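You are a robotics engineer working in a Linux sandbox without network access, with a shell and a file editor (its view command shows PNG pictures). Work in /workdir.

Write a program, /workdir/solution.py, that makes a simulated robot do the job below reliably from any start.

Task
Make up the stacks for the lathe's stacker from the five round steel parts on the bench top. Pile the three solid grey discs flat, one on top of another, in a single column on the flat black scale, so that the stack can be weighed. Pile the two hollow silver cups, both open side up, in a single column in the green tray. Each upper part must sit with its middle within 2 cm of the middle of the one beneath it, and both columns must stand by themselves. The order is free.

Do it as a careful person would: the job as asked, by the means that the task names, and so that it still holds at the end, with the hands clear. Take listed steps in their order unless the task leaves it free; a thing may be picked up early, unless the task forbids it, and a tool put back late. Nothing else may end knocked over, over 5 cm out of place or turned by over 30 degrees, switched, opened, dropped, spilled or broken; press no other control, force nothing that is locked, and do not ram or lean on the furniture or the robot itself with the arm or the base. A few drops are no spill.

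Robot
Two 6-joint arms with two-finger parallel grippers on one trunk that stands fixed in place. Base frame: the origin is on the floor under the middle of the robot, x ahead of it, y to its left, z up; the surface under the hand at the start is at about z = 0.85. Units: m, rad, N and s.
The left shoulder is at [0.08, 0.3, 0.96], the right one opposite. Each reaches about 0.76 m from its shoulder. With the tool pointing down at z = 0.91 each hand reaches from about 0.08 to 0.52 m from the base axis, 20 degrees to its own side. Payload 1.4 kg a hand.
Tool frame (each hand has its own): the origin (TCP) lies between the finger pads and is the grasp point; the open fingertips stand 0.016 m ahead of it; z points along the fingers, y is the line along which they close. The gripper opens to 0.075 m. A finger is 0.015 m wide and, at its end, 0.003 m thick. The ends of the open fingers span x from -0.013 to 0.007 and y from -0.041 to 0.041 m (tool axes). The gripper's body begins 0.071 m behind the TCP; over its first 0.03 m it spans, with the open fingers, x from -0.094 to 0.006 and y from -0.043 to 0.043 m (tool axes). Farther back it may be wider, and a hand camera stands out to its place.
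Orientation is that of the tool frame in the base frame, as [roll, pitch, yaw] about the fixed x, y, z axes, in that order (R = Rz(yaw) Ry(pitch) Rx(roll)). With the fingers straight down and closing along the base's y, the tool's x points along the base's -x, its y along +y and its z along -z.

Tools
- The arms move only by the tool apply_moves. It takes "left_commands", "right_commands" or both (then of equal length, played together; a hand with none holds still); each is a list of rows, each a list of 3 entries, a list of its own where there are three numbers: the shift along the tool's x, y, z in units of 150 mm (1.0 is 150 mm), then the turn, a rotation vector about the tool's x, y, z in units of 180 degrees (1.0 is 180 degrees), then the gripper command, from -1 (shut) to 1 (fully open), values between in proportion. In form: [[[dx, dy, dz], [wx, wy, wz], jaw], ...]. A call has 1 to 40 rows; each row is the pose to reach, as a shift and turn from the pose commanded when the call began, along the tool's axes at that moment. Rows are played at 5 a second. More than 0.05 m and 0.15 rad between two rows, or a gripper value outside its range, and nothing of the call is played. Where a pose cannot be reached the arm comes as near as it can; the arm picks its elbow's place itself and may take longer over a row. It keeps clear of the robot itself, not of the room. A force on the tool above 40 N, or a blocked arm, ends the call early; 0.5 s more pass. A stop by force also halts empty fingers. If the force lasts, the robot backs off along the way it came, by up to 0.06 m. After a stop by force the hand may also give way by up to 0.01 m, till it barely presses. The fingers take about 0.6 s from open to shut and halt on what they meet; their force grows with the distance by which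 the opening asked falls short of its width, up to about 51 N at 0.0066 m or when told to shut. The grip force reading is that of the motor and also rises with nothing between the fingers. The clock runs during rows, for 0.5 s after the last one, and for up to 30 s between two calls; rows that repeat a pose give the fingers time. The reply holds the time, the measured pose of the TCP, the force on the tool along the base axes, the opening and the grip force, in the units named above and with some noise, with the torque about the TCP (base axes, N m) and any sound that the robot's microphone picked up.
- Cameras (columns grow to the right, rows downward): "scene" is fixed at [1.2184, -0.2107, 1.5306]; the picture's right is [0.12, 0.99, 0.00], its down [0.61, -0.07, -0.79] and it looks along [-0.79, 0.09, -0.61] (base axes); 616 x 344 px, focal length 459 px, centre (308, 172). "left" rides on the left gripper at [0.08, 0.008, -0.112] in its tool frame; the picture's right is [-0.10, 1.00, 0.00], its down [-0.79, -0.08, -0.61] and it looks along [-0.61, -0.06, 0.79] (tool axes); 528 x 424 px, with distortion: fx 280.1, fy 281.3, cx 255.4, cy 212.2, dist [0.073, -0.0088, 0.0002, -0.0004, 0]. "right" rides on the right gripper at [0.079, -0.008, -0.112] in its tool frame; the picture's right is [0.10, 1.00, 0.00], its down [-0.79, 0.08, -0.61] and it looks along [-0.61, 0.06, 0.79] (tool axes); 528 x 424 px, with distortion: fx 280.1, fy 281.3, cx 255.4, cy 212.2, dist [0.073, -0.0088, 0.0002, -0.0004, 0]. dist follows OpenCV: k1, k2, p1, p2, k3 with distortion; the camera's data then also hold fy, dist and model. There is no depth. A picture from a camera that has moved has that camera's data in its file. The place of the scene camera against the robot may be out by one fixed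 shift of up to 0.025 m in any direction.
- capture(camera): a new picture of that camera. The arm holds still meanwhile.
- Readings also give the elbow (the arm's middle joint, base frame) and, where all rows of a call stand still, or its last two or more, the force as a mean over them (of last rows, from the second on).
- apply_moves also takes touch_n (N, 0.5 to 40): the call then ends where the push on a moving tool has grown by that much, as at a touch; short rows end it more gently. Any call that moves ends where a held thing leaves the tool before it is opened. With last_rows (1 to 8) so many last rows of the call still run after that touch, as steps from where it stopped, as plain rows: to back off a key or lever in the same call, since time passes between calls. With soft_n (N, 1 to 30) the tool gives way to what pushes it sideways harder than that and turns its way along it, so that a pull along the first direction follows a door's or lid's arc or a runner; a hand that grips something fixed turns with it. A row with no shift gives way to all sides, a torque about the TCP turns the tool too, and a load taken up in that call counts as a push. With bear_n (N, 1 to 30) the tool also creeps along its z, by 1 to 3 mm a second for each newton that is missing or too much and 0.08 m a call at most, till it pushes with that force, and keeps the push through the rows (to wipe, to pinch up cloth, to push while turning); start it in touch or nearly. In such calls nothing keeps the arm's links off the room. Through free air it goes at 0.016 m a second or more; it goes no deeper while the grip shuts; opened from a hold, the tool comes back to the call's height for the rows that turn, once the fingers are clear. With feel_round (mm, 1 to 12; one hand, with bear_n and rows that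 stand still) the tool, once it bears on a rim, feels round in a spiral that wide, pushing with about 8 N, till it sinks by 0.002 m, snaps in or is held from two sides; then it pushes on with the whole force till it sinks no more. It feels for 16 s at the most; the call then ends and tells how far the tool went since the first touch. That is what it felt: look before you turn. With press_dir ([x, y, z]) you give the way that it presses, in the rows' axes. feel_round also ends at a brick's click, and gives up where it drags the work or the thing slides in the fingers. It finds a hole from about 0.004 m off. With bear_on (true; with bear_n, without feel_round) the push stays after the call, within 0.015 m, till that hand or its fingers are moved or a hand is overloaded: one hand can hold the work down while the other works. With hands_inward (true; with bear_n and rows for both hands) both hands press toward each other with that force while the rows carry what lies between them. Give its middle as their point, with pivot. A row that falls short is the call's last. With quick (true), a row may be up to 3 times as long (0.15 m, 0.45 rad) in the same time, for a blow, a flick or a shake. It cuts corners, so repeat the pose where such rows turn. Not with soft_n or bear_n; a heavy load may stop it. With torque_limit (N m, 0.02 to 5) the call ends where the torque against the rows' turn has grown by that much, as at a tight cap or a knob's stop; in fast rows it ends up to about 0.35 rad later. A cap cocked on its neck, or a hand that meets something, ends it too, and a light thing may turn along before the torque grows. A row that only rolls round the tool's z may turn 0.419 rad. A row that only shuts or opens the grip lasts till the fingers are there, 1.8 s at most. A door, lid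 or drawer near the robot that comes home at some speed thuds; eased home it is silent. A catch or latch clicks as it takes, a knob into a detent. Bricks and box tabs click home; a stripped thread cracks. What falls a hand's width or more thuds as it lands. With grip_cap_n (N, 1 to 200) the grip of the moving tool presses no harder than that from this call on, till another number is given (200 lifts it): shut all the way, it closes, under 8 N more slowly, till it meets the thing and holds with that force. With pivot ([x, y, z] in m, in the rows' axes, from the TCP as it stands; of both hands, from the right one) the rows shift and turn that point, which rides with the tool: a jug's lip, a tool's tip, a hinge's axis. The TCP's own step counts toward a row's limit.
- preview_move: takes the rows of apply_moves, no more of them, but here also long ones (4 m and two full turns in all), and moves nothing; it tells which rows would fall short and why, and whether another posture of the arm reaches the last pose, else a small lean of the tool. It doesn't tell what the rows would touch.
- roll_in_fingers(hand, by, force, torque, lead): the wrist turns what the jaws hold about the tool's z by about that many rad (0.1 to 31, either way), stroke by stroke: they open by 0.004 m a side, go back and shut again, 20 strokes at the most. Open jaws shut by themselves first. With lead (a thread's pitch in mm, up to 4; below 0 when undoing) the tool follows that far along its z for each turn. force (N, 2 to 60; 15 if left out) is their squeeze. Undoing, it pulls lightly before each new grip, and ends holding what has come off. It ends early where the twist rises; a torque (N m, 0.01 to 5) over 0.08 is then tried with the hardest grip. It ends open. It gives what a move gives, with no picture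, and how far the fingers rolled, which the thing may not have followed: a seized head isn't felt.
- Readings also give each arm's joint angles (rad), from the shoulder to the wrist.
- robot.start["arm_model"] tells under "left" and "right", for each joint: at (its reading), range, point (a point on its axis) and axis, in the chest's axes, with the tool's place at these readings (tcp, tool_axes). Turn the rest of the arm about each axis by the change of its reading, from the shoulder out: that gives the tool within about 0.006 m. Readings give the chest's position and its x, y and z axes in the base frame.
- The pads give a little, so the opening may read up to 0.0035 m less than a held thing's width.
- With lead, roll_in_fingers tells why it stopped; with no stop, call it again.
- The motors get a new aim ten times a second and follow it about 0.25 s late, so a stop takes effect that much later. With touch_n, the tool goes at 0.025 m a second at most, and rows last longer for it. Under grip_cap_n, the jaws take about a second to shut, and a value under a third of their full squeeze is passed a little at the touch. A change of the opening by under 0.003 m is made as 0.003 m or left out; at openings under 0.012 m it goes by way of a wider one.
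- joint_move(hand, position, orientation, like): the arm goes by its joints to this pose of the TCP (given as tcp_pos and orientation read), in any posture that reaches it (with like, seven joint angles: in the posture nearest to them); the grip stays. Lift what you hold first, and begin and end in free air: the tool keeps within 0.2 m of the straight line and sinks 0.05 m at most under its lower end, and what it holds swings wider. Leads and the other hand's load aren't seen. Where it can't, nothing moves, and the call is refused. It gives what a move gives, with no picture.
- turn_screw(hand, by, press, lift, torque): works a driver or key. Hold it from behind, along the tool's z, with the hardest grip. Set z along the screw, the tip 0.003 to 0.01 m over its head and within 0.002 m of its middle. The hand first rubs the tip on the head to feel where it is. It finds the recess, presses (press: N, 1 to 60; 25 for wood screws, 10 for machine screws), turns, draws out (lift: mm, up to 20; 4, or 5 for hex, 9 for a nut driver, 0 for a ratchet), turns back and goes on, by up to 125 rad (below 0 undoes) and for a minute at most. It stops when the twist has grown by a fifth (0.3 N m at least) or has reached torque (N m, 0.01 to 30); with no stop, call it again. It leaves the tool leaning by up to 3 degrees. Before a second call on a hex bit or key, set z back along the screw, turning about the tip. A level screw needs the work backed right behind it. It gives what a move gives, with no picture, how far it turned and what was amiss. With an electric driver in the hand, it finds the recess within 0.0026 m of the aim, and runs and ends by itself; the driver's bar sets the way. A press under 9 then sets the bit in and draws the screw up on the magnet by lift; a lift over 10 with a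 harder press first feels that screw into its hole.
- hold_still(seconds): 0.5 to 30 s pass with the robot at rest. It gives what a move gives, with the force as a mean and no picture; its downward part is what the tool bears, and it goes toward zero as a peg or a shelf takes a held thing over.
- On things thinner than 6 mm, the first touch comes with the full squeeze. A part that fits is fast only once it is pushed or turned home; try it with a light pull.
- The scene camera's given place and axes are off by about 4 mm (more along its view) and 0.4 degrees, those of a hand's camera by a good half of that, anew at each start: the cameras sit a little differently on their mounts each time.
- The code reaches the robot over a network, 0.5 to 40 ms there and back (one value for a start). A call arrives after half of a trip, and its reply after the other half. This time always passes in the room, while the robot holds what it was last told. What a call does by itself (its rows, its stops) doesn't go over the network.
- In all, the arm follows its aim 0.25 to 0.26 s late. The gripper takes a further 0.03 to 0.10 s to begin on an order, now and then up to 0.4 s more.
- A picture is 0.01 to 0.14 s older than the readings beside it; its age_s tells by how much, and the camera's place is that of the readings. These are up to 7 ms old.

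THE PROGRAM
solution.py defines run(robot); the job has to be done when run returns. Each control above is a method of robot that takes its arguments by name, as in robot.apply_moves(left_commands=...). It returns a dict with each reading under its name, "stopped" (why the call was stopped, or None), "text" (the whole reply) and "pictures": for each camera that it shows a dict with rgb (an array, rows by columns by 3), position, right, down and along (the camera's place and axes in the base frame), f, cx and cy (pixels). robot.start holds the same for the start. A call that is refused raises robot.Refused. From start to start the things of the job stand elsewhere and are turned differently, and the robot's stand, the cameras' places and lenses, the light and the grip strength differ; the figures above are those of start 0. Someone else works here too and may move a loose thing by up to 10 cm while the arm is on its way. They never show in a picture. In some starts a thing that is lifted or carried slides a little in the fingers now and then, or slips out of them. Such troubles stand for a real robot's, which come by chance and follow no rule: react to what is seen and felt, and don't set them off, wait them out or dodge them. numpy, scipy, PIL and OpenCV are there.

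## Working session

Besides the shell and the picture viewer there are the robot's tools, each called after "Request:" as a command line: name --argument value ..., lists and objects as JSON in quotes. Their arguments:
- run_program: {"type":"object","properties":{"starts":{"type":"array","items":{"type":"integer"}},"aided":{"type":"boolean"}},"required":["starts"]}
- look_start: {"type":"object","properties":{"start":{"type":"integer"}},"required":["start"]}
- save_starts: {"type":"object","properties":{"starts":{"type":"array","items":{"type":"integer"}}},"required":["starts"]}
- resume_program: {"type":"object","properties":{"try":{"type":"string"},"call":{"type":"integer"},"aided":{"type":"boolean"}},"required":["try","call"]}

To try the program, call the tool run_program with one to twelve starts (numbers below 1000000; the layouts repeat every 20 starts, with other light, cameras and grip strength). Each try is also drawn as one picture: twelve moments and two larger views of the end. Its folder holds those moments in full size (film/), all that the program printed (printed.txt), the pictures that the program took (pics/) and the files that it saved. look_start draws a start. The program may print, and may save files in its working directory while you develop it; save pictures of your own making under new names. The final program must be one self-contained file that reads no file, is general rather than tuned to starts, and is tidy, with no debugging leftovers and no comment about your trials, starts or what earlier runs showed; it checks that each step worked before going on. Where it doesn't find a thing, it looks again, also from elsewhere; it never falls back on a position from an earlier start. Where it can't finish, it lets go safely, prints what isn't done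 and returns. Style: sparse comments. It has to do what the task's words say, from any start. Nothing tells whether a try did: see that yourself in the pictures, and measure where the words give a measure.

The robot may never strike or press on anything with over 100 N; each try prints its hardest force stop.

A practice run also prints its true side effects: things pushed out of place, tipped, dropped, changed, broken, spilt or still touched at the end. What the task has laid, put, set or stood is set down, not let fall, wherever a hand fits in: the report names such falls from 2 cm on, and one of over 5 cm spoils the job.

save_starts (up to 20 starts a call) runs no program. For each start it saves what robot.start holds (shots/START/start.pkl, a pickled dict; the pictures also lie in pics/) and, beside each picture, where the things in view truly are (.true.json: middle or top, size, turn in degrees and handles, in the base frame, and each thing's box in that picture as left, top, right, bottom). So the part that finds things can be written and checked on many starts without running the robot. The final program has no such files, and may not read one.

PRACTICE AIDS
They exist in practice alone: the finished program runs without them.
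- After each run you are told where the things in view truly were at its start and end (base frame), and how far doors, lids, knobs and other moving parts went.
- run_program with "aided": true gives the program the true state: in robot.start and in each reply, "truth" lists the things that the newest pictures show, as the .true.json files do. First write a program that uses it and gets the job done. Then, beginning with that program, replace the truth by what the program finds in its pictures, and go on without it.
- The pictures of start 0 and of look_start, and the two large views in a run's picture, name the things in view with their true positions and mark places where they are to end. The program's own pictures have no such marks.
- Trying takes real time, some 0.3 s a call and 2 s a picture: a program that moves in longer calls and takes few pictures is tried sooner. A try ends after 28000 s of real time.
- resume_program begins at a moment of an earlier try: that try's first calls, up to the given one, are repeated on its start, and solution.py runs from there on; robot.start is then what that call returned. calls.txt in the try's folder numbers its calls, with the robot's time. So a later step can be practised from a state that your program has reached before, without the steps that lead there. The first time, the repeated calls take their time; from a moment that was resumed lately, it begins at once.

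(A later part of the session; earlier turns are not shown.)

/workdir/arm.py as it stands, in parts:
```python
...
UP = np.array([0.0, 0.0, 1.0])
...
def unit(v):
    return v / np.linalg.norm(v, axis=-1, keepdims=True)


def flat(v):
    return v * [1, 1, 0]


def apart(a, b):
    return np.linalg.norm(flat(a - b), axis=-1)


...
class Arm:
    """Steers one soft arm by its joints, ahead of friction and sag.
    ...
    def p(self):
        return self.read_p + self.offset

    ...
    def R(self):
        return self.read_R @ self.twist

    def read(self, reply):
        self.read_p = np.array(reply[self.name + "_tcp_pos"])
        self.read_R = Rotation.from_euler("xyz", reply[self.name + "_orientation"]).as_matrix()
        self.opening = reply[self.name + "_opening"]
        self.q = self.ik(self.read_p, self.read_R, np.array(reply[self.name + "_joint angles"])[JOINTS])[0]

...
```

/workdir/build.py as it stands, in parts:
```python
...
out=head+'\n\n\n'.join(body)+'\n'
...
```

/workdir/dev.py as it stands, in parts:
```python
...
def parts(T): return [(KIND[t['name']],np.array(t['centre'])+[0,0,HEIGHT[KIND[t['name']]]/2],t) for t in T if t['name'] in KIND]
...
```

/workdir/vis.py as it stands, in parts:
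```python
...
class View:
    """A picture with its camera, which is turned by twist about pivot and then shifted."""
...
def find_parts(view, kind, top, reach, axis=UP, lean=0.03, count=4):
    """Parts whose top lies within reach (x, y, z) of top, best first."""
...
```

```bash
cd /workdir && grep -n "STOP" runs/012_start24/trace.txt | head -2 | cut -c1-60; awk '/#116/{f=1} f' runs/012_start24/trace.txt | sed -e "s/, ('t'[^)]*)//g" | cut -c1-170 | head -150
```

```text
151:#116 t=167.5 STOP stopped in row 4 (left hand): the held
#116 t=167.5 STOP stopped in row 4 (left hand): the held thing left the tool; the commanded pose is now the measured one
Trying again: stopped in row 4 (left hand): the held thing left the tool; the commanded pose is now the measured one
     mv l [0.405, 0.232, 1.012] err [-2.0, 1.0, 0.0] rot 0 load 0.0 q2 1.41
    #120 capture left [('s', [0.482, 0.22, 0.882], 0), ('s', [0.481, 0.221, 0.91], 0), ('s', [0.57, 0.328, 0.874], 22)]
   spot disc [0.483, 0.218, 0.922] tilt 1 s0.61 d [0.0, 1.0, 0.0]
     mv l [0.485, 0.304, 1.016] err [1.0, 2.0, -1.0] rot 0 load 0.0 q2 0.90
    #122 capture left [('s', [0.482, 0.22, 0.882], 0), ('s', [0.481, 0.221, 0.91], 0), ('s', [0.57, 0.328, 0.874], 22)]
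  near [0.565, 0.304, 0.896]: disc [0.505, 0.281, 0.896] tilt 0 s0.45
     mv l [0.425, 0.285, 1.016] err [1.0, -1.0, 1.0] rot 0 load 0.0 q2 1.25
    #124 capture left [('s', [0.482, 0.22, 0.882], 0), ('s', [0.481, 0.221, 0.91], 0), ('s', [0.57, 0.328, 0.874], 22)]
  near [0.505, 0.281, 0.896]: None
     mv l [0.52, 0.347, 0.998] err [3.0, 1.0, 0.0] rot 0 load 0.0 q2 0.91
    #126 capture left [('s', [0.482, 0.22, 0.882], 0), ('s', [0.481, 0.221, 0.91], 0), ('s', [0.57, 0.328, 0.874], 22)]
  near [0.6, 0.355, 0.878]: None
     mv l [0.24, 0.32, 1.04] err [-3.0, -1.0, -1.0] rot 0 load 0.0 q2 1.86
    #129 capture scene [('s', [0.482, 0.22, 0.882], 0), ('s', [0.481, 0.221, 0.91], 0), ('s', [0.57, 0.328, 0.874], 22)]
 survey [('disc', [0.28, 0.62], 0.4), ('disc', [0.29, -0.51], 0.38)] [('scale', [0.477, 0.221], 0.71), ('tray', [0.437, -0.315], 0.58)]
     mv l [0.239, 0.557, 0.998] err [1.0, 2.0, -1.0] rot 0 load 0.0 q2 1.60
    #131 capture left [('s', [0.482, 0.22, 0.882], 0), ('s', [0.481, 0.221, 0.91], 0), ('s', [0.57, 0.328, 0.874], 22)]
  near [0.285, 0.623, 0.878]: None
     mv l [0.372, 0.236, 0.998] err [-2.0, -1.0, -1.0] rot 0 load 0.0 q2 1.59
    #133 capture left [('s', [0.482, 0.22, 0.882], 0), ('s', [0.481, 0.221, 0.91], 0), ('s', [0.57, 0.328, 0.874], 22)]
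  near [0.45, 0.22, 0.878]: None
     mv l [0.581, 0.213, 0.998] err [0.0, 2.0, 2.0] rot 0 load 0.0 q2 1.04
    #135 capture left [('s', [0.482, 0.22, 0.882], 0), ('s', [0.481, 0.221, 0.91], 0), ('s', [0.57, 0.328, 0.874], 22)]
  near [0.66, 0.2, 0.878]: None
     mv l [0.601, 0.37, 0.998] err [0.0, 2.0, -1.0] rot 0 load 0.0 q2 0.88
    #137 capture left [('s', [0.482, 0.22, 0.882], 0), ('s', [0.481, 0.221, 0.91], 0), ('s', [0.57, 0.328, 0.874], 22)]
  near [0.68, 0.38, 0.878]: None
     mv l [0.374, 0.396, 0.998] err [-1.0, -1.0, 1.0] rot 0 load 0.0 q2 1.55
    #139 capture left [('s', [0.482, 0.22, 0.882], 0), ('s', [0.481, 0.221, 0.91], 0), ('s', [0.57, 0.328, 0.874], 22)]
  near [0.45, 0.42, 0.878]: None
     mv l [0.385, 0.067, 0.998] err [-1.0, -2.0, -1.0] rot 0 load 0.0 q2 1.14
    #141 capture left [('s', [0.482, 0.22, 0.882], 0), ('s', [0.481, 0.221, 0.91], 0), ('s', [0.57, 0.328, 0.874], 22)]
  near [0.45, 0.02, 0.878]: None
     mv l [0.523, 0.077, 0.998] err [3.0, 0.0, 4.0] rot 1 load 0.0 q2 0.78
    #143 capture left [('s', [0.482, 0.22, 0.882], 0), ('s', [0.481, 0.221, 0.91], 0), ('s', [0.57, 0.328, 0.874], 22)]
  near [0.64, 0.02, 0.878]: None
     mv l [0.398, -0.09, 0.998] err [-3.0, -1.0, -2.0] rot 0 load 0.0 q2 0.78
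    #145 capture left [('s', [0.482, 0.22, 0.882], 0), ('s', [0.481, 0.221, 0.91], 0), ('s', [0.57, 0.328, 0.874], 22)]
  near [0.45, -0.15, 0.878]: None
     mv l [0.24, 0.32, 1.04] err [-2.0, 2.0, 1.0] rot 0 load 0.0 q2 1.86
     mv r [0.357, -0.298, 0.994] err [0.0, -1.0, -0.0] rot 0 load 0.0 q2 1.72
    #149 capture right [('s', [0.482, 0.22, 0.882], 0), ('s', [0.481, 0.221, 0.91], 0), ('s', [0.57, 0.328, 0.874], 22)]
   spot cup [0.437, -0.297, 0.904] tilt 1 s0.66 d [1.0, 0.0, -0.0]
     mv r [0.24, -0.32, 1.04] err [-4.0, -1.0, 2.0] rot 0 load 0.0 q2 1.85
     mv l [0.405, 0.232, 1.012] err [-0.0, -0.0, -1.0] rot 0 load 0.0 q2 1.37
    #153 capture left [('s', [0.482, 0.22, 0.882], 0), ('s', [0.481, 0.221, 0.91], 0), ('s', [0.57, 0.328, 0.874], 22)]
   spot disc [0.486, 0.22, 0.925] tilt 2 s0.58 d [2.0, 3.0, 3.0]
     mv l [0.24, 0.32, 1.04] err [-2.0, -0.0, 2.0] rot 0 load 0.0 q2 1.85
    #156 capture scene [('s', [0.482, 0.22, 0.882], 0), ('s', [0.481, 0.221, 0.91], 0), ('s', [0.57, 0.328, 0.874], 22)]
 survey [('disc', [0.29, -0.52], 0.42), ('disc', [0.28, 0.62], 0.41)] [('scale', [0.477, 0.221], 0.71), ('tray', [0.437, -0.315], 0.58)]
     mv l [0.239, -0.326, 0.998] err [-13.0, 132.0, -33.0] rot 19 load 0.0 q2 0.31
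    #159 capture left [('s', [0.482, 0.22, 0.882], 0), ('s', [0.481, 0.221, 0.91], 0), ('s', [0.57, 0.328, 0.874], 22)]
  near [0.294, -0.518, 0.878]: None
     mv l [0.239, 0.558, 0.998] err [-74.0, -345.0, 42.0] rot 66 load 0.0 q2 2.30
    #161 capture left [('s', [0.482, 0.22, 0.882], 0), ('s', [0.481, 0.221, 0.91], 0), ('s', [0.57, 0.328, 0.874], 22)]
  near [0.285, 0.623, 0.878]: None
     mv l [0.372, 0.236, 0.998] err [-267.0, -72.0, 92.0] rot 58 load 0.0 q2 2.17
    #163 capture left [('s', [0.482, 0.22, 0.882], 0), ('s', [0.481, 0.221, 0.91], 0), ('s', [0.57, 0.328, 0.874], 22)]
  near [0.45, 0.22, 0.878]: None
Trying again: row 1 steps farther than a row can; nothing moved
     mv l [0.24, 0.32, 1.04] err [-174.0, -142.0, 54.0] rot 63 load 0.0 q2 2.21
    #167 capture scene [('s', [0.482, 0.22, 0.882], 0), ('s', [0.481, 0.221, 0.91], 0), ('s', [0.57, 0.328, 0.874], 22)]
 survey [] [('scale', [0.477, 0.221], 0.71), ('tray', [0.437, -0.316], 0.58)]
     mv l [0.372, 0.236, 0.998] err [3.0, -0.0, -0.0] rot 0 load 0.0 q2 1.58
    #169 capture left [('s', [0.482, 0.22, 0.882], 0), ('s', [0.481, 0.221, 0.91], 0), ('s', [0.57, 0.328, 0.874], 22)]
  near [0.45, 0.22, 0.878]: disc [0.531, 0.212, 0.896] tilt 0 s0.43
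     mv l [0.452, 0.227, 1.016] err [-1.0, 1.0, 1.0] rot 1 load 0.0 q2 1.17
    #171 capture left [('s', [0.482, 0.22, 0.882], 0), ('s', [0.481, 0.221, 0.91], 0), ('s', [0.57, 0.328, 0.874], 22)]
  near [0.531, 0.212, 0.896]: None
     mv l [0.581, 0.213, 0.998] err [2.0, -0.0, 3.0] rot 1 load 0.0 q2 0.88
    #173 capture left [('s', [0.482, 0.22, 0.882], 0), ('s', [0.481, 0.221, 0.91], 0), ('s', [0.57, 0.328, 0.874], 22)]
  near [0.66, 0.2, 0.878]: None
     mv l [0.551, 0.363, 0.998] err [-3.0, 1.0, -0.0] rot 0 load 0.0 q2 0.84
    #175 capture left [('s', [0.482, 0.22, 0.882], 0), ('s', [0.481, 0.221, 0.91], 0), ('s', [0.57, 0.328, 0.874], 22)]
  near [0.68, 0.38, 0.878]: disc [0.573, 0.354, 0.891] tilt 0 s0.42
     mv l [0.493, 0.346, 1.011] err [-2.0, -1.0, -1.0] rot 1 load 0.0 q2 1.05
    #177 capture left [('s', [0.482, 0.22, 0.882], 0), ('s', [0.481, 0.221, 0.91], 0), ('s', [0.57, 0.328, 0.874], 22)]
  near [0.573, 0.354, 0.891]: disc [0.572, 0.372, 0.878] tilt 0 s0.55
  plan tilt 22 swing 0 clear 0.016 twist [-16.1, 1.9, 5.4] dz 0.001
     mv l [0.572, 0.372, 0.917] err [4.0, -0.0, 3.0] rot 1 load 0.0 q2 0.97
     mv l [0.572, 0.372, 0.917] err [-4.0, -2.0, -6.0] rot 2 load 0.0 q2 0.97
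     mv l [0.572, 0.372, 0.917] err [1.0, -0.0, -4.0] rot 1 load 0.0 q2 0.97
    #181 capture left [('s', [0.482, 0.22, 0.882], 0), ('s', [0.481, 0.221, 0.91], 0), ('s', [0.57, 0.328, 0.874], 22)]
   spot disc [0.575, 0.342, 0.874] tilt 3 s0.64 d [3.0, -30.0, -4.0]
     mv l [0.576, 0.344, 0.917] err [2.0, -1.0, 5.0] rot 1 load 0.0 q2 0.94
     mv l [0.576, 0.344, 0.917] err [1.0, 1.0, -2.0] rot 0 load 0.0 q2 0.96
     mv l [0.576, 0.344, 0.917] err [-1.0, -1.0, 0.0] rot 0 load 0.0 q2 0.95
    #185 capture left [('s', [0.482, 0.22, 0.882], 0), ('s', [0.481, 0.221, 0.91], 0), ('s', [0.57, 0.328, 0.874], 22)]
   spot disc [0.575, 0.34, 0.888] tilt 2 s0.70 d [-1.0, -4.0, 10.0]
     mv l [0.576, 0.34, 0.875] err [1.0, -2.0, 3.0] rot 1 load 0.0 q2 1.02
    #187 capture left [('s', [0.482, 0.22, 0.882], 0), ('s', [0.481, 0.221, 0.91], 0), ('s', [0.57, 0.328, 0.874], 21)]
   spot disc [0.575, 0.33, 0.877] tilt 0 s0.72 d [-0.0, -11.0, -1.0]
     mv l [0.575, 0.33, 0.875] err [2.0, 7.0, 3.0] rot 1 load 0.0 q2 1.03
    #189 capture left [('s', [0.482, 0.22, 0.882], 0), ('s', [0.481, 0.221, 0.91], 0), ('s', [0.57, 0.328, 0.874], 21)]
   spot disc [0.576, 0.328, 0.878] tilt 0 s0.72 d [0.0, -1.0, -0.0]
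     mv l [0.576, 0.328, 0.875] err [1.0, 3.0, 4.0] rot 1 load 0.0 q2 1.01
    #191 capture left [('s', [0.482, 0.22, 0.882], 0), ('s', [0.481, 0.221, 0.91], 0), ('s', [0.57, 0.328, 0.874], 21)]
   spot disc [0.575, 0.328, 0.881] tilt 0 s0.72 d [-1.0, -0.0, 3.0]
     mv l [0.577, 0.33, 0.894] err [0.0, -2.0, -1.0] rot 0 load 6.1 q2 0.95
     mv l [0.557, 0.328, 0.984] err [0.0, 2.0, -1.0] rot 0 load 6.1 q2 0.68
     mv l [0.485, 0.216, 0.984] err [1.0, -1.0, -1.0] rot 0 load 6.1 q2 1.19
    #196 capture left [('s', [0.482, 0.22, 0.882], 0), ('s', [0.481, 0.221, 0.91], 0), ('s', [0.479, 0.217, 0.979], 21)]
   spot disc [0.485, 0.214, 0.984] tilt 1 s0.77 d [0.0, -2.0, 0.0]
   grip [1.0, -1.0, -2.0]
   spot None d None
   spot None d None
Trying again: the disc column is not where it stood
     mv l [0.487, 0.215, 1.0] err [0.0, 1.0, 2.0] rot 0 load 6.1 q2 1.09
     mv l [0.595, 0.357, 0.971] err [-1.0, 3.0, 3.0] rot 0 load 6.1 q2 0.65
     mv l [0.6, 0.357, 0.892] err [-2.0, 1.0, -3.0] rot 0 load 6.1 q2 1.02
     mv l [0.6, 0.357, 0.892] err [2.0, 0.0, 3.0] rot 0 load 6.1 q2 1.01
     mv l [0.6, 0.357, 0.892] err [0.0, 1.0, 0.0] rot 0 load 6.1 q2 1.02
     mv l [0.6, 0.357, 0.879] err [-0.0, 0.0, 2.0] rot 0 load 6.1 q2 1.06
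     mv l [0.6, 0.357, 0.881] err [-1.0, 0.0, -4.0] rot 1 load 0.0 q2 1.06
     mv l [0.599, 0.358, 0.878] err [-0.0, 0.0, -0.0] rot 0 load -1.3 q2 1.06
     mv l [0.599, 0.358, 0.877] err [0.0, -0.0, 0.0] rot 0 load 0.0 q2 1.06
     mv l [0.599, 0.358, 0.913] err [0.0, -1.0, 3.0] rot 0 load 0.0 q2 0.92
     mv l [0.589, 0.356, 0.98] err [-2.0, 1.0, 3.0] rot 0 load 0.0 q2 0.65
     mv l [0.405, 0.232, 1.012] err [-1.0, -0.0, 2.0] rot 1 load 0.0 q2 1.32
    #210 capture left [('s', [0.482, 0.22, 0.882], 0), ('s', [0.481, 0.221, 0.91], 0), ('s', [0.592, 0.352, 0.864], 0)]
   spot None d None
     mv l [0.405, 0.232, 1.042] err [1.0, 0.0, 1.0] rot 1 load 0.0 q2 1.36
    #212 capture left [('s', [0.482, 0.22, 0.882], 0), ('s', [0.481, 0.221, 0.91], 0), ('s', [0.592, 0.352, 0.864], 0)]
  near [0.483, 0.217, 0.922]: disc [0.503, 0.261, 0.924] tilt 12 s0.50
  plan tilt 22 swing 0 clear 0.013 twist [-19.4, -2.2, 7.5] dz -0.005
     mv l [0.503, 0.261, 0.963] err [2.0, 0.0, -1.0] rot 0 load 0.0 q2 1.19
    #214 capture left [('s', [0.482, 0.22, 0.882], 0), ('s', [0.481, 0.221, 0.91], 0), ('s', [0.592, 0.352, 0.864], 0)]
   spot disc [0.492, 0.239, 0.902] tilt 18 s0.56 d [-11.0, -23.0, -22.0]
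     mv l [0.492, 0.239, 0.941] err [-1.0, -1.0, -1.0] rot 1 load 0.0 q2 1.38
    #216 capture left [('s', [0.482, 0.22, 0.882], 0), ('s', [0.481, 0.221, 0.91], 0), ('s', [0.592, 0.352, 0.864], 0)]
   spot disc [0.488, 0.225, 0.909] tilt 20 s0.57 d [-3.0, -14.0, 7.0]
     mv l [0.488, 0.225, 0.948] err [-1.0, -0.0, -1.0] rot 1 load 0.0 q2 1.38
    #218 capture left [('s', [0.482, 0.22, 0.882], 0), ('s', [0.481, 0.221, 0.91], 0), ('s', [0.592, 0.352, 0.864], 0)]
   spot disc [0.489, 0.227, 0.915] tilt 21 s0.63 d [0.0, 2.0, 6.0]
     mv l [0.489, 0.227, 0.912] err [0.0, 1.0, 1.0] rot 0 load 0.0 q2 1.50
    #220 capture left [('s', [0.482, 0.22, 0.882], 0), ('s', [0.481, 0.221, 0.91], 0), ('s', [0.592, 0.352, 0.864], 0)]
   spot disc [0.486, 0.217, 0.911] tilt 21 s0.72 d [-3.0, -10.0, -3.0]
     mv l [0.486, 0.217, 0.908] err [-0.0, 0.0, 0.0] rot 0 load 0.0 q2 1.53
    #222 capture left [('s', [0.482, 0.22, 0.882], 0), ('s', [0.481, 0.221, 0.91], 0), ('s', [0.592, 0.352, 0.864], 0)]
   spot disc [0.484, 0.213, 0.915] tilt 21 s0.74 d [-1.0, -4.0, 4.0]
     mv l [0.484, 0.213, 0.912] err [1.0, 4.0, -3.0] rot 1 load 0.0 q2 1.53
    #224 capture left [('s', [0.482, 0.22, 0.882], 0), ('s', [0.481, 0.221, 0.91], 0), ('s', [0.592, 0.352, 0.864], 0)]
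   spot disc [0.484, 0.213, 0.915] tilt 21 s0.74 d [0.0, -0.0, 0.0]
     mv l [0.484, 0.213, 0.912] err [1.0, 4.0, -2.0] rot 1 load 0.0 q2 1.53
    #226 capture left [('s', [0.482, 0.22, 0.882], 0), ('s', [0.481, 0.221, 0.91], 0), ('s', [0.592, 0.352, 0.864], 0)]
   spot disc [0.485, 0.213, 0.915] tilt 21 s0.75 d [0.0, 0.0, 0.0]
     mv l [0.484, 0.217, 0.927] err [-1.0, -2.0, -1.0] rot 0 load 6.1 q2 1.48
     mv l [0.484, 0.216, 0.955] err [-1.0, -1.0, -0.0] rot 0 load 6.1 q2 1.38
```

```bash
cd /workdir && for s in 22 24 25 28; do echo "=== $s"; grep -B4 -A6 "STOP" runs/012_start$s/trace.txt | grep -v "^Trying" | cut -c1-210; done
```

```text
=== 22
     mv r [0.599, -0.133, 0.874] err [-1.0, 0.0, -1.0] rot 0 load 0.0 q2 1.41
    #38 capture right [('s', [0.408, 0.165, 0.864], 0), ('s', [0.647, 0.277, 0.864], 0), ('s', [0.412, 0.262, 0.864], 0), ('t', [0.652, -0.317, 0.867], 0), ('t', [0.596, -0.139, 0.863], 0)]
   spot cup [0.599, -0.133, 0.877] tilt 0 s0.59 d [-1.0, -0.0, 0.0]
     mv r [0.599, -0.133, 0.89] err [-3.0, -2.0, -9.0] rot 1 load 2.8 q2 1.38
#41 t=65.5 STOP stopped in row 7 (right hand): the held thing left the tool; the commanded pose is now the measured one
     mv r [0.604, -0.133, 0.98] err [-1.0, 1.0, -2.0] rot 0 load 0.0 q2 1.12
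     mv r [0.578, -0.319, 0.97] err [-0.0, -1.0, 2.0] rot 0 load 0.0 q2 1.02
    #46 capture right [('s', [0.408, 0.165, 0.864], 0), ('s', [0.647, 0.277, 0.864], 0), ('s', [0.412, 0.262, 0.864], 0), ('t', [0.652, -0.317, 0.867], 0), ('t', [0.591, -0.136, 0.863], 0)]
   spot cup [0.658, -0.322, 0.877] tilt 1 s0.69 d [-0.0, -1.0, -3.0]
     mv r [0.527, -0.157, 0.997] err [-2.0, 3.0, -1.0] rot 0 load 0.0 q2 0.73
--
     mv l [0.41, 0.262, 0.875] err [-1.0, 0.0, -1.0] rot 0 load 0.0 q2 2.19
    #82 capture left [('s', [0.408, 0.165, 0.864], 0), ('s', [0.647, 0.277, 0.864], 0), ('s', [0.412, 0.262, 0.864], 0), ('t', [0.652, -0.317, 0.867], 0), ('t', [0.656, -0.318, 0.894], 0)]
   spot disc [0.409, 0.261, 0.879] tilt 1 s0.68 d [-0.0, -1.0, 1.0]
     mv l [0.409, 0.262, 0.89] err [-3.0, 1.0, -0.0] rot 1 load 6.1 q2 2.15
#85 t=127.6 STOP stopped in row 4 (left hand): the held thing left the tool; the commanded pose is now the measured one
     mv l [0.42, 0.262, 0.98] err [0.0, -0.0, 1.0] rot 0 load 0.0 q2 1.91
     mv l [0.341, 0.27, 0.998] err [-0.0, -0.0, -3.0] rot 0 load 0.0 q2 1.75
    #90 capture left [('s', [0.408, 0.165, 0.864], 0), ('s', [0.647, 0.277, 0.864], 0), ('s', [0.383, 0.304, 0.864], 0), ('t', [0.652, -0.317, 0.867], 0), ('t', [0.656, -0.318, 0.894], 0)]
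  near [0.42, 0.262, 0.878]: disc [0.376, 0.304, 0.878] tilt 0 s0.63
     mv l [0.296, 0.303, 0.998] err [1.0, -1.0, 1.0] rot 1 load 0.0 q2 1.94
=== 24
    #112 capture left [('s', [0.482, 0.22, 0.882], 0), ('s', [0.481, 0.221, 0.91], 0), ('s', [0.596, 0.354, 0.864], 0), ('t', [0.434, -0.302, 0.867], 0), ('t', [0.437, -0.303, 0.894], 0)]
   spot disc [0.6, 0.355, 0.879] tilt 1 s0.58 d [-3.0, 2.0, 1.0]
     mv l [0.601, 0.355, 0.889] err [-2.0, -1.0, -1.0] rot 1 load 6.1 q2 0.96
     mv l [0.599, 0.354, 0.914] err [1.0, 1.0, 1.0] rot 0 load 6.1 q2 0.85
#116 t=167.5 STOP stopped in row 4 (left hand): the held thing left the tool; the commanded pose is now the measured one
     mv l [0.405, 0.232, 1.012] err [-2.0, 1.0, 0.0] rot 0 load 0.0 q2 1.41
    #120 capture left [('s', [0.482, 0.22, 0.882], 0), ('s', [0.481, 0.221, 0.91], 0), ('s', [0.57, 0.328, 0.874], 22), ('t', [0.434, -0.302, 0.867], 0), ('t', [0.437, -0.303, 0.894], 0)]
   spot disc [0.483, 0.218, 0.922] tilt 1 s0.61 d [0.0, 1.0, 0.0]
     mv l [0.485, 0.304, 1.016] err [1.0, 2.0, -1.0] rot 0 load 0.0 q2 0.90
    #122 capture left [('s', [0.482, 0.22, 0.882], 0), ('s', [0.481, 0.221, 0.91], 0), ('s', [0.57, 0.328, 0.874], 22), ('t', [0.434, -0.302, 0.867], 0), ('t', [0.437, -0.303, 0.894], 0)]
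=== 25
     mv r [0.44, -0.126, 0.874] err [-1.0, 1.0, -1.0] rot 0 load 0.0 q2 1.71
    #13 capture right [('s', [0.425, 0.2, 0.864], 0), ('s', [0.714, 0.144, 0.864], 0), ('s', [0.546, 0.29, 0.864], 0), ('t', [0.438, -0.125, 0.863], 0), ('t', [0.638, -0.241, 0.863], 0)]
   spot cup [0.438, -0.125, 0.879] tilt 1 s0.55 d [-3.0, 1.0, 2.0]
     mv r [0.439, -0.125, 0.887] err [0.0, -1.0, 0.0] rot 0 load 2.8 q2 1.66
#16 t=26.8 STOP stopped in row 4 (right hand): the held thing left the tool; the commanded pose is now the measured one
     mv r [0.444, -0.124, 0.98] err [0.0, -0.0, -2.0] rot 0 load 0.0 q2 1.38
     mv r [0.371, -0.158, 0.997] err [-1.0, 1.0, -1.0] rot 0 load 0.0 q2 1.51
    #21 capture right [('s', [0.425, 0.2, 0.864], 0), ('s', [0.714, 0.144, 0.864], 0), ('s', [0.546, 0.29, 0.864], 0), ('t', [0.436, -0.128, 0.863], 0), ('t', [0.638, -0.241, 0.863], 0)]
  near [0.444, -0.124, 0.877]: cup [0.429, -0.134, 0.877] tilt 0 s0.49
  plan tilt 22 swing 0 clear 0.015 twist [2.7, 1.2, -0.5] dz 0.002
=== 28
     mv r [0.477, -0.258, 0.874] err [-2.0, 1.0, -1.0] rot 0 load 0.0 q2 1.98
    #17 capture right [('s', [0.497, 0.172, 0.864], 0), ('s', [0.599, 0.181, 0.864], 0), ('s', [0.46, 0.282, 0.864], 0), ('t', [0.478, -0.259, 0.863], 0), ('t', [0.587, -0.149, 0.863], 0)]
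   spot cup [0.476, -0.257, 0.878] tilt 0 s0.68 d [-1.0, 2.0, 1.0]
     mv r [0.475, -0.258, 0.888] err [-1.0, -0.0, -0.0] rot 0 load 2.8 q2 1.94
#20 t=30.6 STOP stopped in row 7 (right hand): the held thing left the tool; the commanded pose is now the measured one
     mv r [0.48, -0.258, 0.98] err [-0.0, -0.0, -1.0] rot 0 load 0.0 q2 1.68
     mv r [0.401, -0.266, 0.997] err [-0.0, 2.0, 0.0] rot 1 load 0.0 q2 1.55
    #25 capture right [('s', [0.497, 0.172, 0.864], 0), ('s', [0.599, 0.181, 0.864], 0), ('s', [0.46, 0.282, 0.864], 0), ('t', [0.479, -0.241, 0.863], 0), ('t', [0.587, -0.149, 0.863], 0)]
  near [0.48, -0.258, 0.877]: cup [0.471, -0.24, 0.877] tilt 0 s0.50
  plan tilt 30 swing 0 clear 0.015 twist [0.7, 4.7, 0.3] dz -0.010
--
   box tray ([0.657, -0.54, 0.853], 0.26)
     mv r [0.615, -0.473, 0.969] err [2.0, -1.0, 1.0] rot 0 load 2.8 q2 0.47
     mv r [0.48, -0.236, 0.952] err [7.0, 3.0, 7.0] rot 0 load 2.8 q2 1.83
#59 t=92.4 STOP stopped in row 6 (right hand): the held thing left the tool; the commanded pose is now the measured one
     mv r [0.488, -0.235, 0.98] err [0.0, -1.0, -1.0] rot 0 load 0.0 q2 1.81
     mv r [0.397, -0.248, 0.997] err [-1.0, 1.0, -1.0] rot 1 load 0.0 q2 1.55
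    #64 capture right [('s', [0.497, 0.172, 0.864], 0), ('s', [0.599, 0.181, 0.864], 0), ('s', [0.46, 0.282, 0.864], 0), ('t', [0.473, -0.238, 0.863], 0), ('t', [0.587, -0.149, 0.863], 0)]
  near [0.476, -0.236, 0.877]: cup [0.465, -0.24, 0.877] tilt 0 s0.53
  plan tilt 30 swing 0 clear 0.015 twist [1.0, 5.0, 3.2] dz -0.012
     mv r [0.465, -0.24, 0.916] err [-0.0, -2.0, 0.0] rot 0 load 0.0 q2 1.92
--
     mv l [0.5, 0.168, 0.875] err [1.0, 0.0, -0.0] rot 0 load 0.0 q2 1.80
    #223 capture left [('s', [0.529, 0.019, 0.882], 0), ('s', [0.599, 0.181, 0.864], 0), ('s', [0.497, 0.172, 0.864], 0), ('t', [0.628, -0.478, 0.867], 0), ('t', [0.63, -0.477, 0.894], 0)]
   spot disc [0.5, 0.17, 0.878] tilt 0 s0.61 d [-0.0, 1.0, -0.0]
     mv l [0.501, 0.17, 0.892] err [0.0, 1.0, -1.0] rot 0 load 6.1 q2 1.75
#226 t=330.6 STOP stopped in row 4 (left hand): the held thing left the tool; the commanded pose is now the measured one
     mv l [0.52, 0.165, 0.98] err [-2.0, 1.0, -1.0] rot 1 load 0.0 q2 1.55
     mv l [0.459, 0.052, 0.987] err [-1.0, -2.0, 1.0] rot 0 load 0.0 q2 1.00
    #231 capture left [('s', [0.529, 0.019, 0.882], 0), ('s', [0.599, 0.181, 0.864], 0), ('s', [0.49, 0.172, 0.864], 0), ('t', [0.628, -0.478, 0.867], 0), ('t', [0.63, -0.477, 0.894], 0)]
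   spot disc [0.529, 0.011, 0.896] tilt 1 s0.63 d [1.0, 1.0, -2.0]
     mv l [0.444, 0.187, 0.998] err [1.0, 1.0, -2.0] rot 0 load 0.0 q2 1.18
```

```bash
cd /workdir && grep -h "box " runs/012_start*/trace.txt | head -0; for s in 20 22 24 25 26 27 28 29 30 31 32 33; do echo "$s $(grep -h "box " runs/012_start$s/trace.txt | sed 's/np.float64//; s/   box //' | tr '\n' ' ')"; done; grep -B14 -A3 "tray is not" runs/012_start28/trace.txt | sed -e "s/('s'[^)]*), //g" | cut -c1-200 | head -60
```

```text
20 tray ([0.627, -0.398, 0.848], 0.52) scale ([0.533, 0.006, 0.851], 0.47) scale ([0.493, 0.007, 0.854], 0.43) scale ([0.531, 0.007, 0.852], 0.58) scale ([0.521, 0.01, 0.847], 0.5) 
22 tray ([0.655, -0.315, 0.851], 0.48) scale ([0.524, 0.02, 0.852], 0.56) 
24 tray ([0.439, -0.303, 0.848], 0.45) scale ([0.486, 0.215, 0.849], 0.55) 
25 tray ([0.486, -0.428, 0.849], 0.42) scale ([0.528, 0.015, 0.852], 0.61) 
26 tray ([0.607, -0.381, 0.85], 0.46) scale ([0.529, 0.066, 0.852], 0.57) 
27 tray ([0.491, -0.515, 0.85], 0.48) tray ([0.49, -0.512, 0.851], 0.43) scale ([0.492, 0.005, 0.856], 0.45) scale ([0.53, 0.005, 0.854], 0.56) scale ([0.499, 0.006, 0.857], 0.43) 
28 tray ([0.678, -0.472, 0.85], 0.16) tray ([0.657, -0.54, 0.853], 0.26) tray ([0.66, -0.535, 0.851], 0.24) tray ([0.641, -0.495, 0.849], 0.21) tray ([0.631, -0.485, 0.864], 0.43) tray ([0.627, -0.486, 0.854], 0.44) tray ([0.626, -0.486, 0.855], 0.47) tray ([0.625, -0.484, 0.852], 0.49) scale ([0.532, 0.015, 0.852], 0.6) 
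29 tray ([0.596, -0.417, 0.855], 0.49) scale ([0.536, 0.116, 0.848], 0.51) 
30 tray ([0.493, -0.444, 0.848], 0.42) scale ([0.528, 0.01, 0.852], 0.57) 
31 tray ([0.486, -0.296, 0.848], 0.47) scale ([0.53, 0.116, 0.852], 0.55) 
32 tray ([0.592, -0.408, 0.849], 0.44) scale ([0.537, 0.117, 0.85], 0.55) 
33 tray ([0.555, -0.33, 0.849], 0.48) scale ([0.526, 0.165, 0.852], 0.54) 
  plan tilt 30 swing 0 clear 0.015 twist [0.7, 4.7, 0.3] dz -0.010
     mv r [0.471, -0.24, 0.916] err [0.0, 0.0, 1.0] rot 1 load 0.0 q2 1.89
    #27 capture right [('t', [0.479, -0.241, 0.863], 0), ('t', [0.587, -0.149, 0.863], 0)]
   spot cup [0.479, -0.239, 0.875] tilt 3 s0.56 d [9.0, 1.0, -2.0]
     mv r [0.479, -0.237, 0.874] err [-1.0, 1.0, -0.0] rot 0 load 0.0 q2 1.96
    #29 capture right [('t', [0.479, -0.241, 0.863], 0), ('t', [0.587, -0.149, 0.863], 0)]
   spot cup [0.477, -0.237, 0.879] tilt 1 s0.64 d [-2.0, 0.0, 2.0]
     mv r [0.479, -0.237, 0.888] err [-2.0, -1.0, -1.0] rot 1 load 2.8 q2 1.92
     mv r [0.477, -0.238, 0.948] err [-1.0, -0.0, -1.0] rot 0 load 2.8 q2 1.75
     mv r [0.607, -0.469, 0.948] err [3.0, -2.0, 2.0] rot 1 load 2.8 q2 0.62
    #34 capture right [('t', [0.598, -0.46, 0.914], 4), ('t', [0.587, -0.149, 0.863], 0)]
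   spot cup [0.608, -0.469, 0.955] tilt 2 s0.65 d [-1.0, 1.0, -1.0]
   grip [0.0, 1.0, -6.0]
   box tray ([0.678, -0.472, 0.85], 0.16)
Trying again: the tray is not where it stood
     mv r [0.61, -0.471, 0.967] err [1.0, -1.0, 6.0] rot 1 load 2.8 q2 0.41
     mv r [0.48, -0.238, 0.949] err [-0.0, 1.0, 1.0] rot 1 load 2.8 q2 1.70
     mv r [0.48, -0.238, 0.888] err [-0.0, -1.0, -2.0] rot 0 load 2.8 q2 1.91
--
     mv r [0.484, -0.239, 0.916] err [0.0, -3.0, -0.0] rot 0 load 0.0 q2 1.94
     mv r [0.484, -0.239, 0.916] err [0.0, -1.0, -0.0] rot 0 load 0.0 q2 1.94
    #49 capture right [('t', [0.479, -0.24, 0.863], 0), ('t', [0.587, -0.149, 0.863], 0)]
   spot cup [0.48, -0.239, 0.877] tilt 4 s0.54 d [-4.0, -0.0, 0.0]
     mv r [0.478, -0.237, 0.874] err [-1.0, 0.0, -2.0] rot 0 load 0.0 q2 2.11
    #51 capture right [('t', [0.479, -0.24, 0.863], 0), ('t', [0.587, -0.149, 0.863], 0)]
   spot cup [0.476, -0.236, 0.878] tilt 1 s0.69 d [-2.0, 1.0, 1.0]
     mv r [0.477, -0.237, 0.888] err [-1.0, -0.0, -1.0] rot 1 load 2.8 q2 2.08
     mv r [0.476, -0.237, 0.948] err [-1.0, -1.0, -2.0] rot 0 load 2.8 q2 1.91
     mv r [0.616, -0.472, 0.948] err [-1.0, -0.0, 4.0] rot 1 load 2.8 q2 0.68
    #56 capture right [('t', [0.607, -0.465, 0.919], 4), ('t', [0.587, -0.149, 0.863], 0)]
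   spot cup [0.613, -0.469, 0.954] tilt 1 s0.68 d [-1.0, 3.0, -4.0]
   grip [2.0, 1.0, -4.0]
   box tray ([0.657, -0.54, 0.853], 0.26)
Trying again: the tray is not where it stood
     mv r [0.615, -0.473, 0.969] err [2.0, -1.0, 1.0] rot 0 load 2.8 q2 0.47
     mv r [0.48, -0.236, 0.952] err [7.0, 3.0, 7.0] rot 0 load 2.8 q2 1.83
#59 t=92.4 STOP stopped in row 6 (right hand): the held thing left the tool; the commanded pose is now the measured one
--
  plan tilt 30 swing 0 clear 0.015 twist [1.0, 5.0, 3.2] dz -0.012
     mv r [0.465, -0.24, 0.916] err [-0.0, -2.0, 0.0] rot 0 load 0.0 q2 1.92
    #66 capture right [('t', [0.473, -0.238, 0.863], 0), ('t', [0.587, -0.149, 0.863], 0)]
   spot cup [0.473, -0.238, 0.873] tilt 2 s0.58 d [9.0, 2.0, -4.0]
     mv r [0.474, -0.237, 0.874] err [-0.0, -0.0, 0.0] rot 0 load 0.0 q2 1.98
    #68 capture right [('t', [0.473, -0.238, 0.863], 0), ('t', [0.587, -0.149, 0.863], 0)]
   spot cup [0.472, -0.234, 0.879] tilt 0 s0.63 d [-2.0, 3.0, 2.0]
     mv r [0.473, -0.236, 0.89] err [0.0, -1.0, 1.0] rot 0 load 2.8 q2 1.93
     mv r [0.474, -0.238, 0.95] err [-0.0, 1.0, 1.0] rot 0 load 2.8 q2 1.76
     mv r [0.607, -0.469, 0.95] err [-1.0, -2.0, 1.0] rot 1 load 2.8 q2 0.69
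    #73 capture right [('t', [0.6, -0.461, 0.924], 2), ('t', [0.587, -0.149, 0.863], 0)]
   spot cup [0.604, -0.47, 0.955] tilt 2 s0.64 d [-0.0, 1.0, 0.0]
   grip [-1.0, 1.0, -5.0]
   box tray ([0.66, -0.535, 0.851], 0.24)
Trying again: the tray is not where it stood
     mv r [0.606, -0.471, 0.968] err [-0.0, 0.0, -2.0] rot 1 load 2.8 q2 0.50
     mv r [0.474, -0.235, 0.949] err [3.0, 2.0, 6.0] rot 1 load 2.8 q2 1.70
     mv r [0.474, -0.235, 0.888] err [-0.0, -1.0, -3.0] rot 0 load 2.8 q2 1.93
--
   spot cup [0.471, -0.235, 0.876] tilt 3 s0.56 d [4.0, 6.0, -1.0]
     mv r [0.472, -0.234, 0.916] err [1.0, -1.0, 1.0] rot 1 load 0.0 q2 1.86
    #92 capture right [('t', [0.472, -0.236, 0.863], 0), ('t', [0.587, -0.149, 0.863], 0)]
```

```bash
cd /workdir && cat > /tmp/e1.py <<'E'
import sys,re,glob,pickle; sys.path.insert(0,'/workdir')
from dev import *
from multiprocessing import Pool
def one(run):
    st,L=pickle.load(open(f'{run}/log.pkl','rb'))
    class Rb: start=st
    arms={h:Arm(Rb,h) for h in('left','right')}; out=[]
    for n,cam,last,r in L:
        if cam=='scene': continue
        a=arms[cam]; a.read(last); v=View(r['pictures'][cam])
        P=[x for x in parts(r['truth'])]
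        if not P: continue
        kind,top,t=min(P,key=lambda x:np.linalg.norm(x[1]-a.p)-.05*(x[1][2]-.878)/.028*0)
        # topmost of a column
        kind,top,t=max([x for x in P if apart(x[1],top)<.02],key=lambda x:x[1][2])
        if t['tilt']>5: continue
        d=np.linalg.norm(top-a.p)
        if d>.2: continue
        F=find_parts(v,kind,top,(.025,.025,.03),lean=.1,count=8)
        if not F or F[0].score<.42: continue
        f=F[0]
        out.append(dict(run=run,n=n,hand=cam,q=a.q.copy(),p=a.p.copy(),R=a.R.copy(),held=a.opening<.065,kind=kind,true=top,tilt=t['tilt'],seen=f.top,axis=f.axis,score=f.score,d=d))
    return out
if __name__=='__main__':
    runs=sorted(glob.glob('runs/012_*'))+['runs/006_start23']
    D=sum(Pool(2).map(one,runs),[]); pickle.dump(D,open('/tmp/D.pkl','wb')); print(len(D))
E
OMP_NUM_THREADS=1 python /tmp/e1.py; python - <<'E'
import pickle,numpy as np,sys
sys.path.insert(0,'/workdir')
from dev import *
D=pickle.load(open('/tmp/D.pkl','rb'))
for run in('runs/012_start28','runs/012_start27'):
  for d in D:
    if d['run']==run and d['d']<.07 and (d['n']<60 or d['n']>130 or '27' in run):
        o=unit(flat(d['p']-[.08,.3 if d['hand']=='left' else -.3,0])); B=np.array([o,np.cross(UP,o),UP])
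        print(d['n'],d['hand'][0],'H' if d['held'] else ' ',d['q'].round(2),'e',(B@(d['true']-d['seen'])*1000).round(),'rot',np.degrees(B@np.cross(d['axis'],UP)).round(1)[:2],d['tilt'],round(d['score'],2))
E
```

```text
488
13 r   [0.12 0.2  1.95 0.37 1.6  0.  ] e [ -2.  -0. -11.] rot [2.9 3.2] 0 0.62
15 r   [ 0.12  0.22  1.86  0.46  1.61 -0.01] e [-3.  1. -8.] rot [2.4 2.8] 0 0.53
17 r   [ 0.12  0.28  1.98  0.29  1.62 -0.02] e [  2.  -3. -11.] rot [3. 3.] 0 0.66
27 r   [ 0.14  0.2   1.89  0.44  1.56 -0.01] e [ -3.  -2. -10.] rot [3.  3.2] 0 0.58
29 r   [ 0.16  0.3   1.96  0.29  1.6  -0.02] e [  2.  -4. -11.] rot [3.2 3.8] 0 0.63
34 r H [-0.28  0.93  0.62  0.98  1.62 -0.03] e [-12.   5. -37.] rot [4.3 4.3] 4 0.64
49 r   [ 0.13  0.19  1.94  0.32  1.53 -0.03] e [ -2.  -1. -11.] rot [3.3 4.3] 0 0.57
51 r   [ 0.16  0.22  2.11  0.08  1.6  -0.04] e [  3.  -5. -13.] rot [4.  3.8] 0 0.68
56 r H [-0.21  0.91  0.68  0.92  1.99  0.41] e [ -7.   2. -33.] rot [5.4 2.8] 4 0.67
144 r   [-0.32  0.93  0.75  0.83  1.57 -0.09] e [ -3.   8. -13.] rot [3.  5.4] 0 0.72
146 r   [-0.3   0.99  0.8   0.74  1.58 -0.08] e [  1.   5. -13.] rot [3.7 4.8] 0 0.73
151 r H [-0.3   0.9   0.67  0.96  1.59 -0.09] e [ -1.   7. -15.] rot [4.7 4.4] 1 0.63
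168 r   [ 0.27  0.59  1.41  0.41  1.54 -0.09] e [ -3.  -3. -14.] rot [3.3 4.5] 0 0.55
172 r   [ 0.29  0.61  1.36  0.44  1.57 -0.09] e [ -4.  -2. -14.] rot [3.1 4.2] 0 0.56
174 r   [ 0.3   0.65  1.49  0.27  1.57 -0.09] e [  0.  -6. -13.] rot [3.4 4.2] 0 0.69
179 r H [-0.31  0.82  0.87  0.71  1.57 -0.11] e [  3.   6. -15.] rot [3.5 4.7] 0 0.65
197 l   [ 0.05  0.2   1.9   0.51  1.55 -0.  ] e [-4.  3. -0.] rot [-0.3  0.2] 0 0.78
199 l   [ 0.05  0.28  1.97  0.35  1.56 -0.02] e [-3.  2. -0.] rot [-0.4  0.1] 0 0.66
204 l H [ 0.55  0.84  0.89  0.88  1.57 -0.01] e [-3.  2. -3.] rot [-0.3  0.8] 1 0.68
221 l   [ 0.29  0.35  1.74  0.45  1.54 -0.01] e [-5.  3. -1.] rot [-0.1  0.3] 0 0.74
223 l   [ 0.29  0.43  1.8   0.31  1.56 -0.02] e [-3.  1. -1.] rot [-0.2  0.3] 0 0.61
235 l   [ 0.29  0.31  1.78  0.42  1.55 -0.01] e [-4.  4. -1.] rot [-0.3  0.3] 0 0.72
237 l   [ 0.29  0.4   1.84  0.3   1.56 -0.02] e [-3.  3. -1.] rot [-0.1  0.3] 0 0.59
243 l H [ 0.56  0.73  0.98  0.82  1.56 -0.01] e [-4.  2. -4.] rot [0.2 0.6] 0 0.65
260 l   [ 0.23  0.71  1.2   0.61  1.56 -0.01] e [-3.  1. -1.] rot [0.  1.2] 0 0.52
262 l   [ 0.21  0.73  1.15  0.64  1.55 -0.02] e [-3.  0. -1.] rot [0.  1.8] 0 0.47
264 l   [ 0.21  0.76  1.26  0.48  1.55 -0.03] e [  5.  -1. -30.] rot [ 0.6 -5.9] 0 0.66
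270 l H [ 0.56  0.71  0.91  0.9   1.57 -0.02] e [-4. -0. -5.] rot [-0.5  0.1] 1 0.62
11 r   [ 0.32  0.63  1.25  0.91  1.53 -0.01] e [ 1.  0. 10.] rot [-4.2 -1.6] 0 0.49
13 r   [0.32 0.71 1.15 0.96 1.51 0.  ] e [0. 1. 9.] rot [-4.9 -0.9] 0 0.44
15 r   [ 0.32  0.75  1.24  0.84  1.51 -0.  ] e [2. 5. 3.] rot [-1.8 -3.1] 0 0.56
20 r H [-0.52  0.73  0.98  1.12  1.53 -0.01] e [ 0. -6.  2.] rot [ 0.1 -2.7] 1 0.66
22 r H [-0.47  0.77  0.89  1.17  1.53 -0.01] e [-0. -8.  3.] rot [-0.6 -3.3] 1 0.64
41 r   [ 0.15  0.94  0.89  0.49  1.58 -0.01] e [-2. -1. 10.] rot [-1.8 -3.8] 0 0.59
43 r   [0.14 1.05 0.7  0.58 1.53 0.  ] e [-2.  2.  9.] rot [-2.  -3.4] 0 0.59
45 r   [0.13 1.05 0.88 0.4  1.54 0.01] e [-1.  4.  8.] rot [-2.5 -3.5] 0 0.52
50 r H [-0.3   0.53  1.42  0.79  2.29  1.08] e [-2. -3.  6.] rot [-6.  -0.3] 5 0.5
67 l   [ 0.31  0.32  1.77  0.49  1.52 -0.01] e [ -4.   8. -15.] rot [2.1 6.8] 0 0.76
69 l   [ 0.3   0.29  1.73  0.54  1.52 -0.01] e [ -5.   8. -16.] rot [2.2 6.8] 0 0.75
71 l   [ 0.3   0.34  1.84  0.39  1.52 -0.01] e [  0.   8. -14.] rot [2.2 6.6] 0 0.72
77 l H [0.53 0.8  0.91 0.87 1.52 0.  ] e [ -6.  13. -20.] rot [2.6 6.1] 1 0.63
79 l H [ 0.58  0.64  1.17  0.76  1.52 -0.01] e [ -5.  14. -22.] rot [2.4 6.7] 1 0.63
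81 l H [ 0.54  0.81  0.88  0.87  1.52 -0.01] e [ -6.  11. -20.] rot [2.3 7.1] 0 0.62
101 l   [ 0.02  0.7   1.12  0.72  1.51 -0.  ] e [ -8.   1. -18.] rot [2.  6.8] 0 0.78
103 l   [ 0.02  0.78  0.98  0.8   1.52 -0.01] e [ -8.  -1. -14.] rot [1.8 6.6] 0 0.79
105 l   [ 0.02  0.8   1.12  0.65  1.52 -0.01] e [ -3.  -1. -14.] rot [1.8 6.5] 0 0.72
111 l H [ 0.59  0.67  1.02  0.87  1.53 -0.  ] e [ -5.  12. -21.] rot [1.8 7. ] 1 0.64
129 l   [ 0.24  0.88  0.96  0.5   1.54 -0.  ] e [ -4.   7. -23.] rot [2.  7.4] 0 0.59
131 l   [0.22 0.89 0.87 0.57 1.52 0.  ] e [ -6.   3. -23.] rot [2.2 7.2] 0 0.6
133 l   [0.22 0.91 1.02 0.43 1.51 0.  ] e [ 10.  -1. -24.] rot [0.8 5.8] 0 0.47
139 l H [0.57 0.46 1.32 0.58 1.52 0.  ] e [-5. 11. 33.] rot [1.6 7.4] 1 0.76
```

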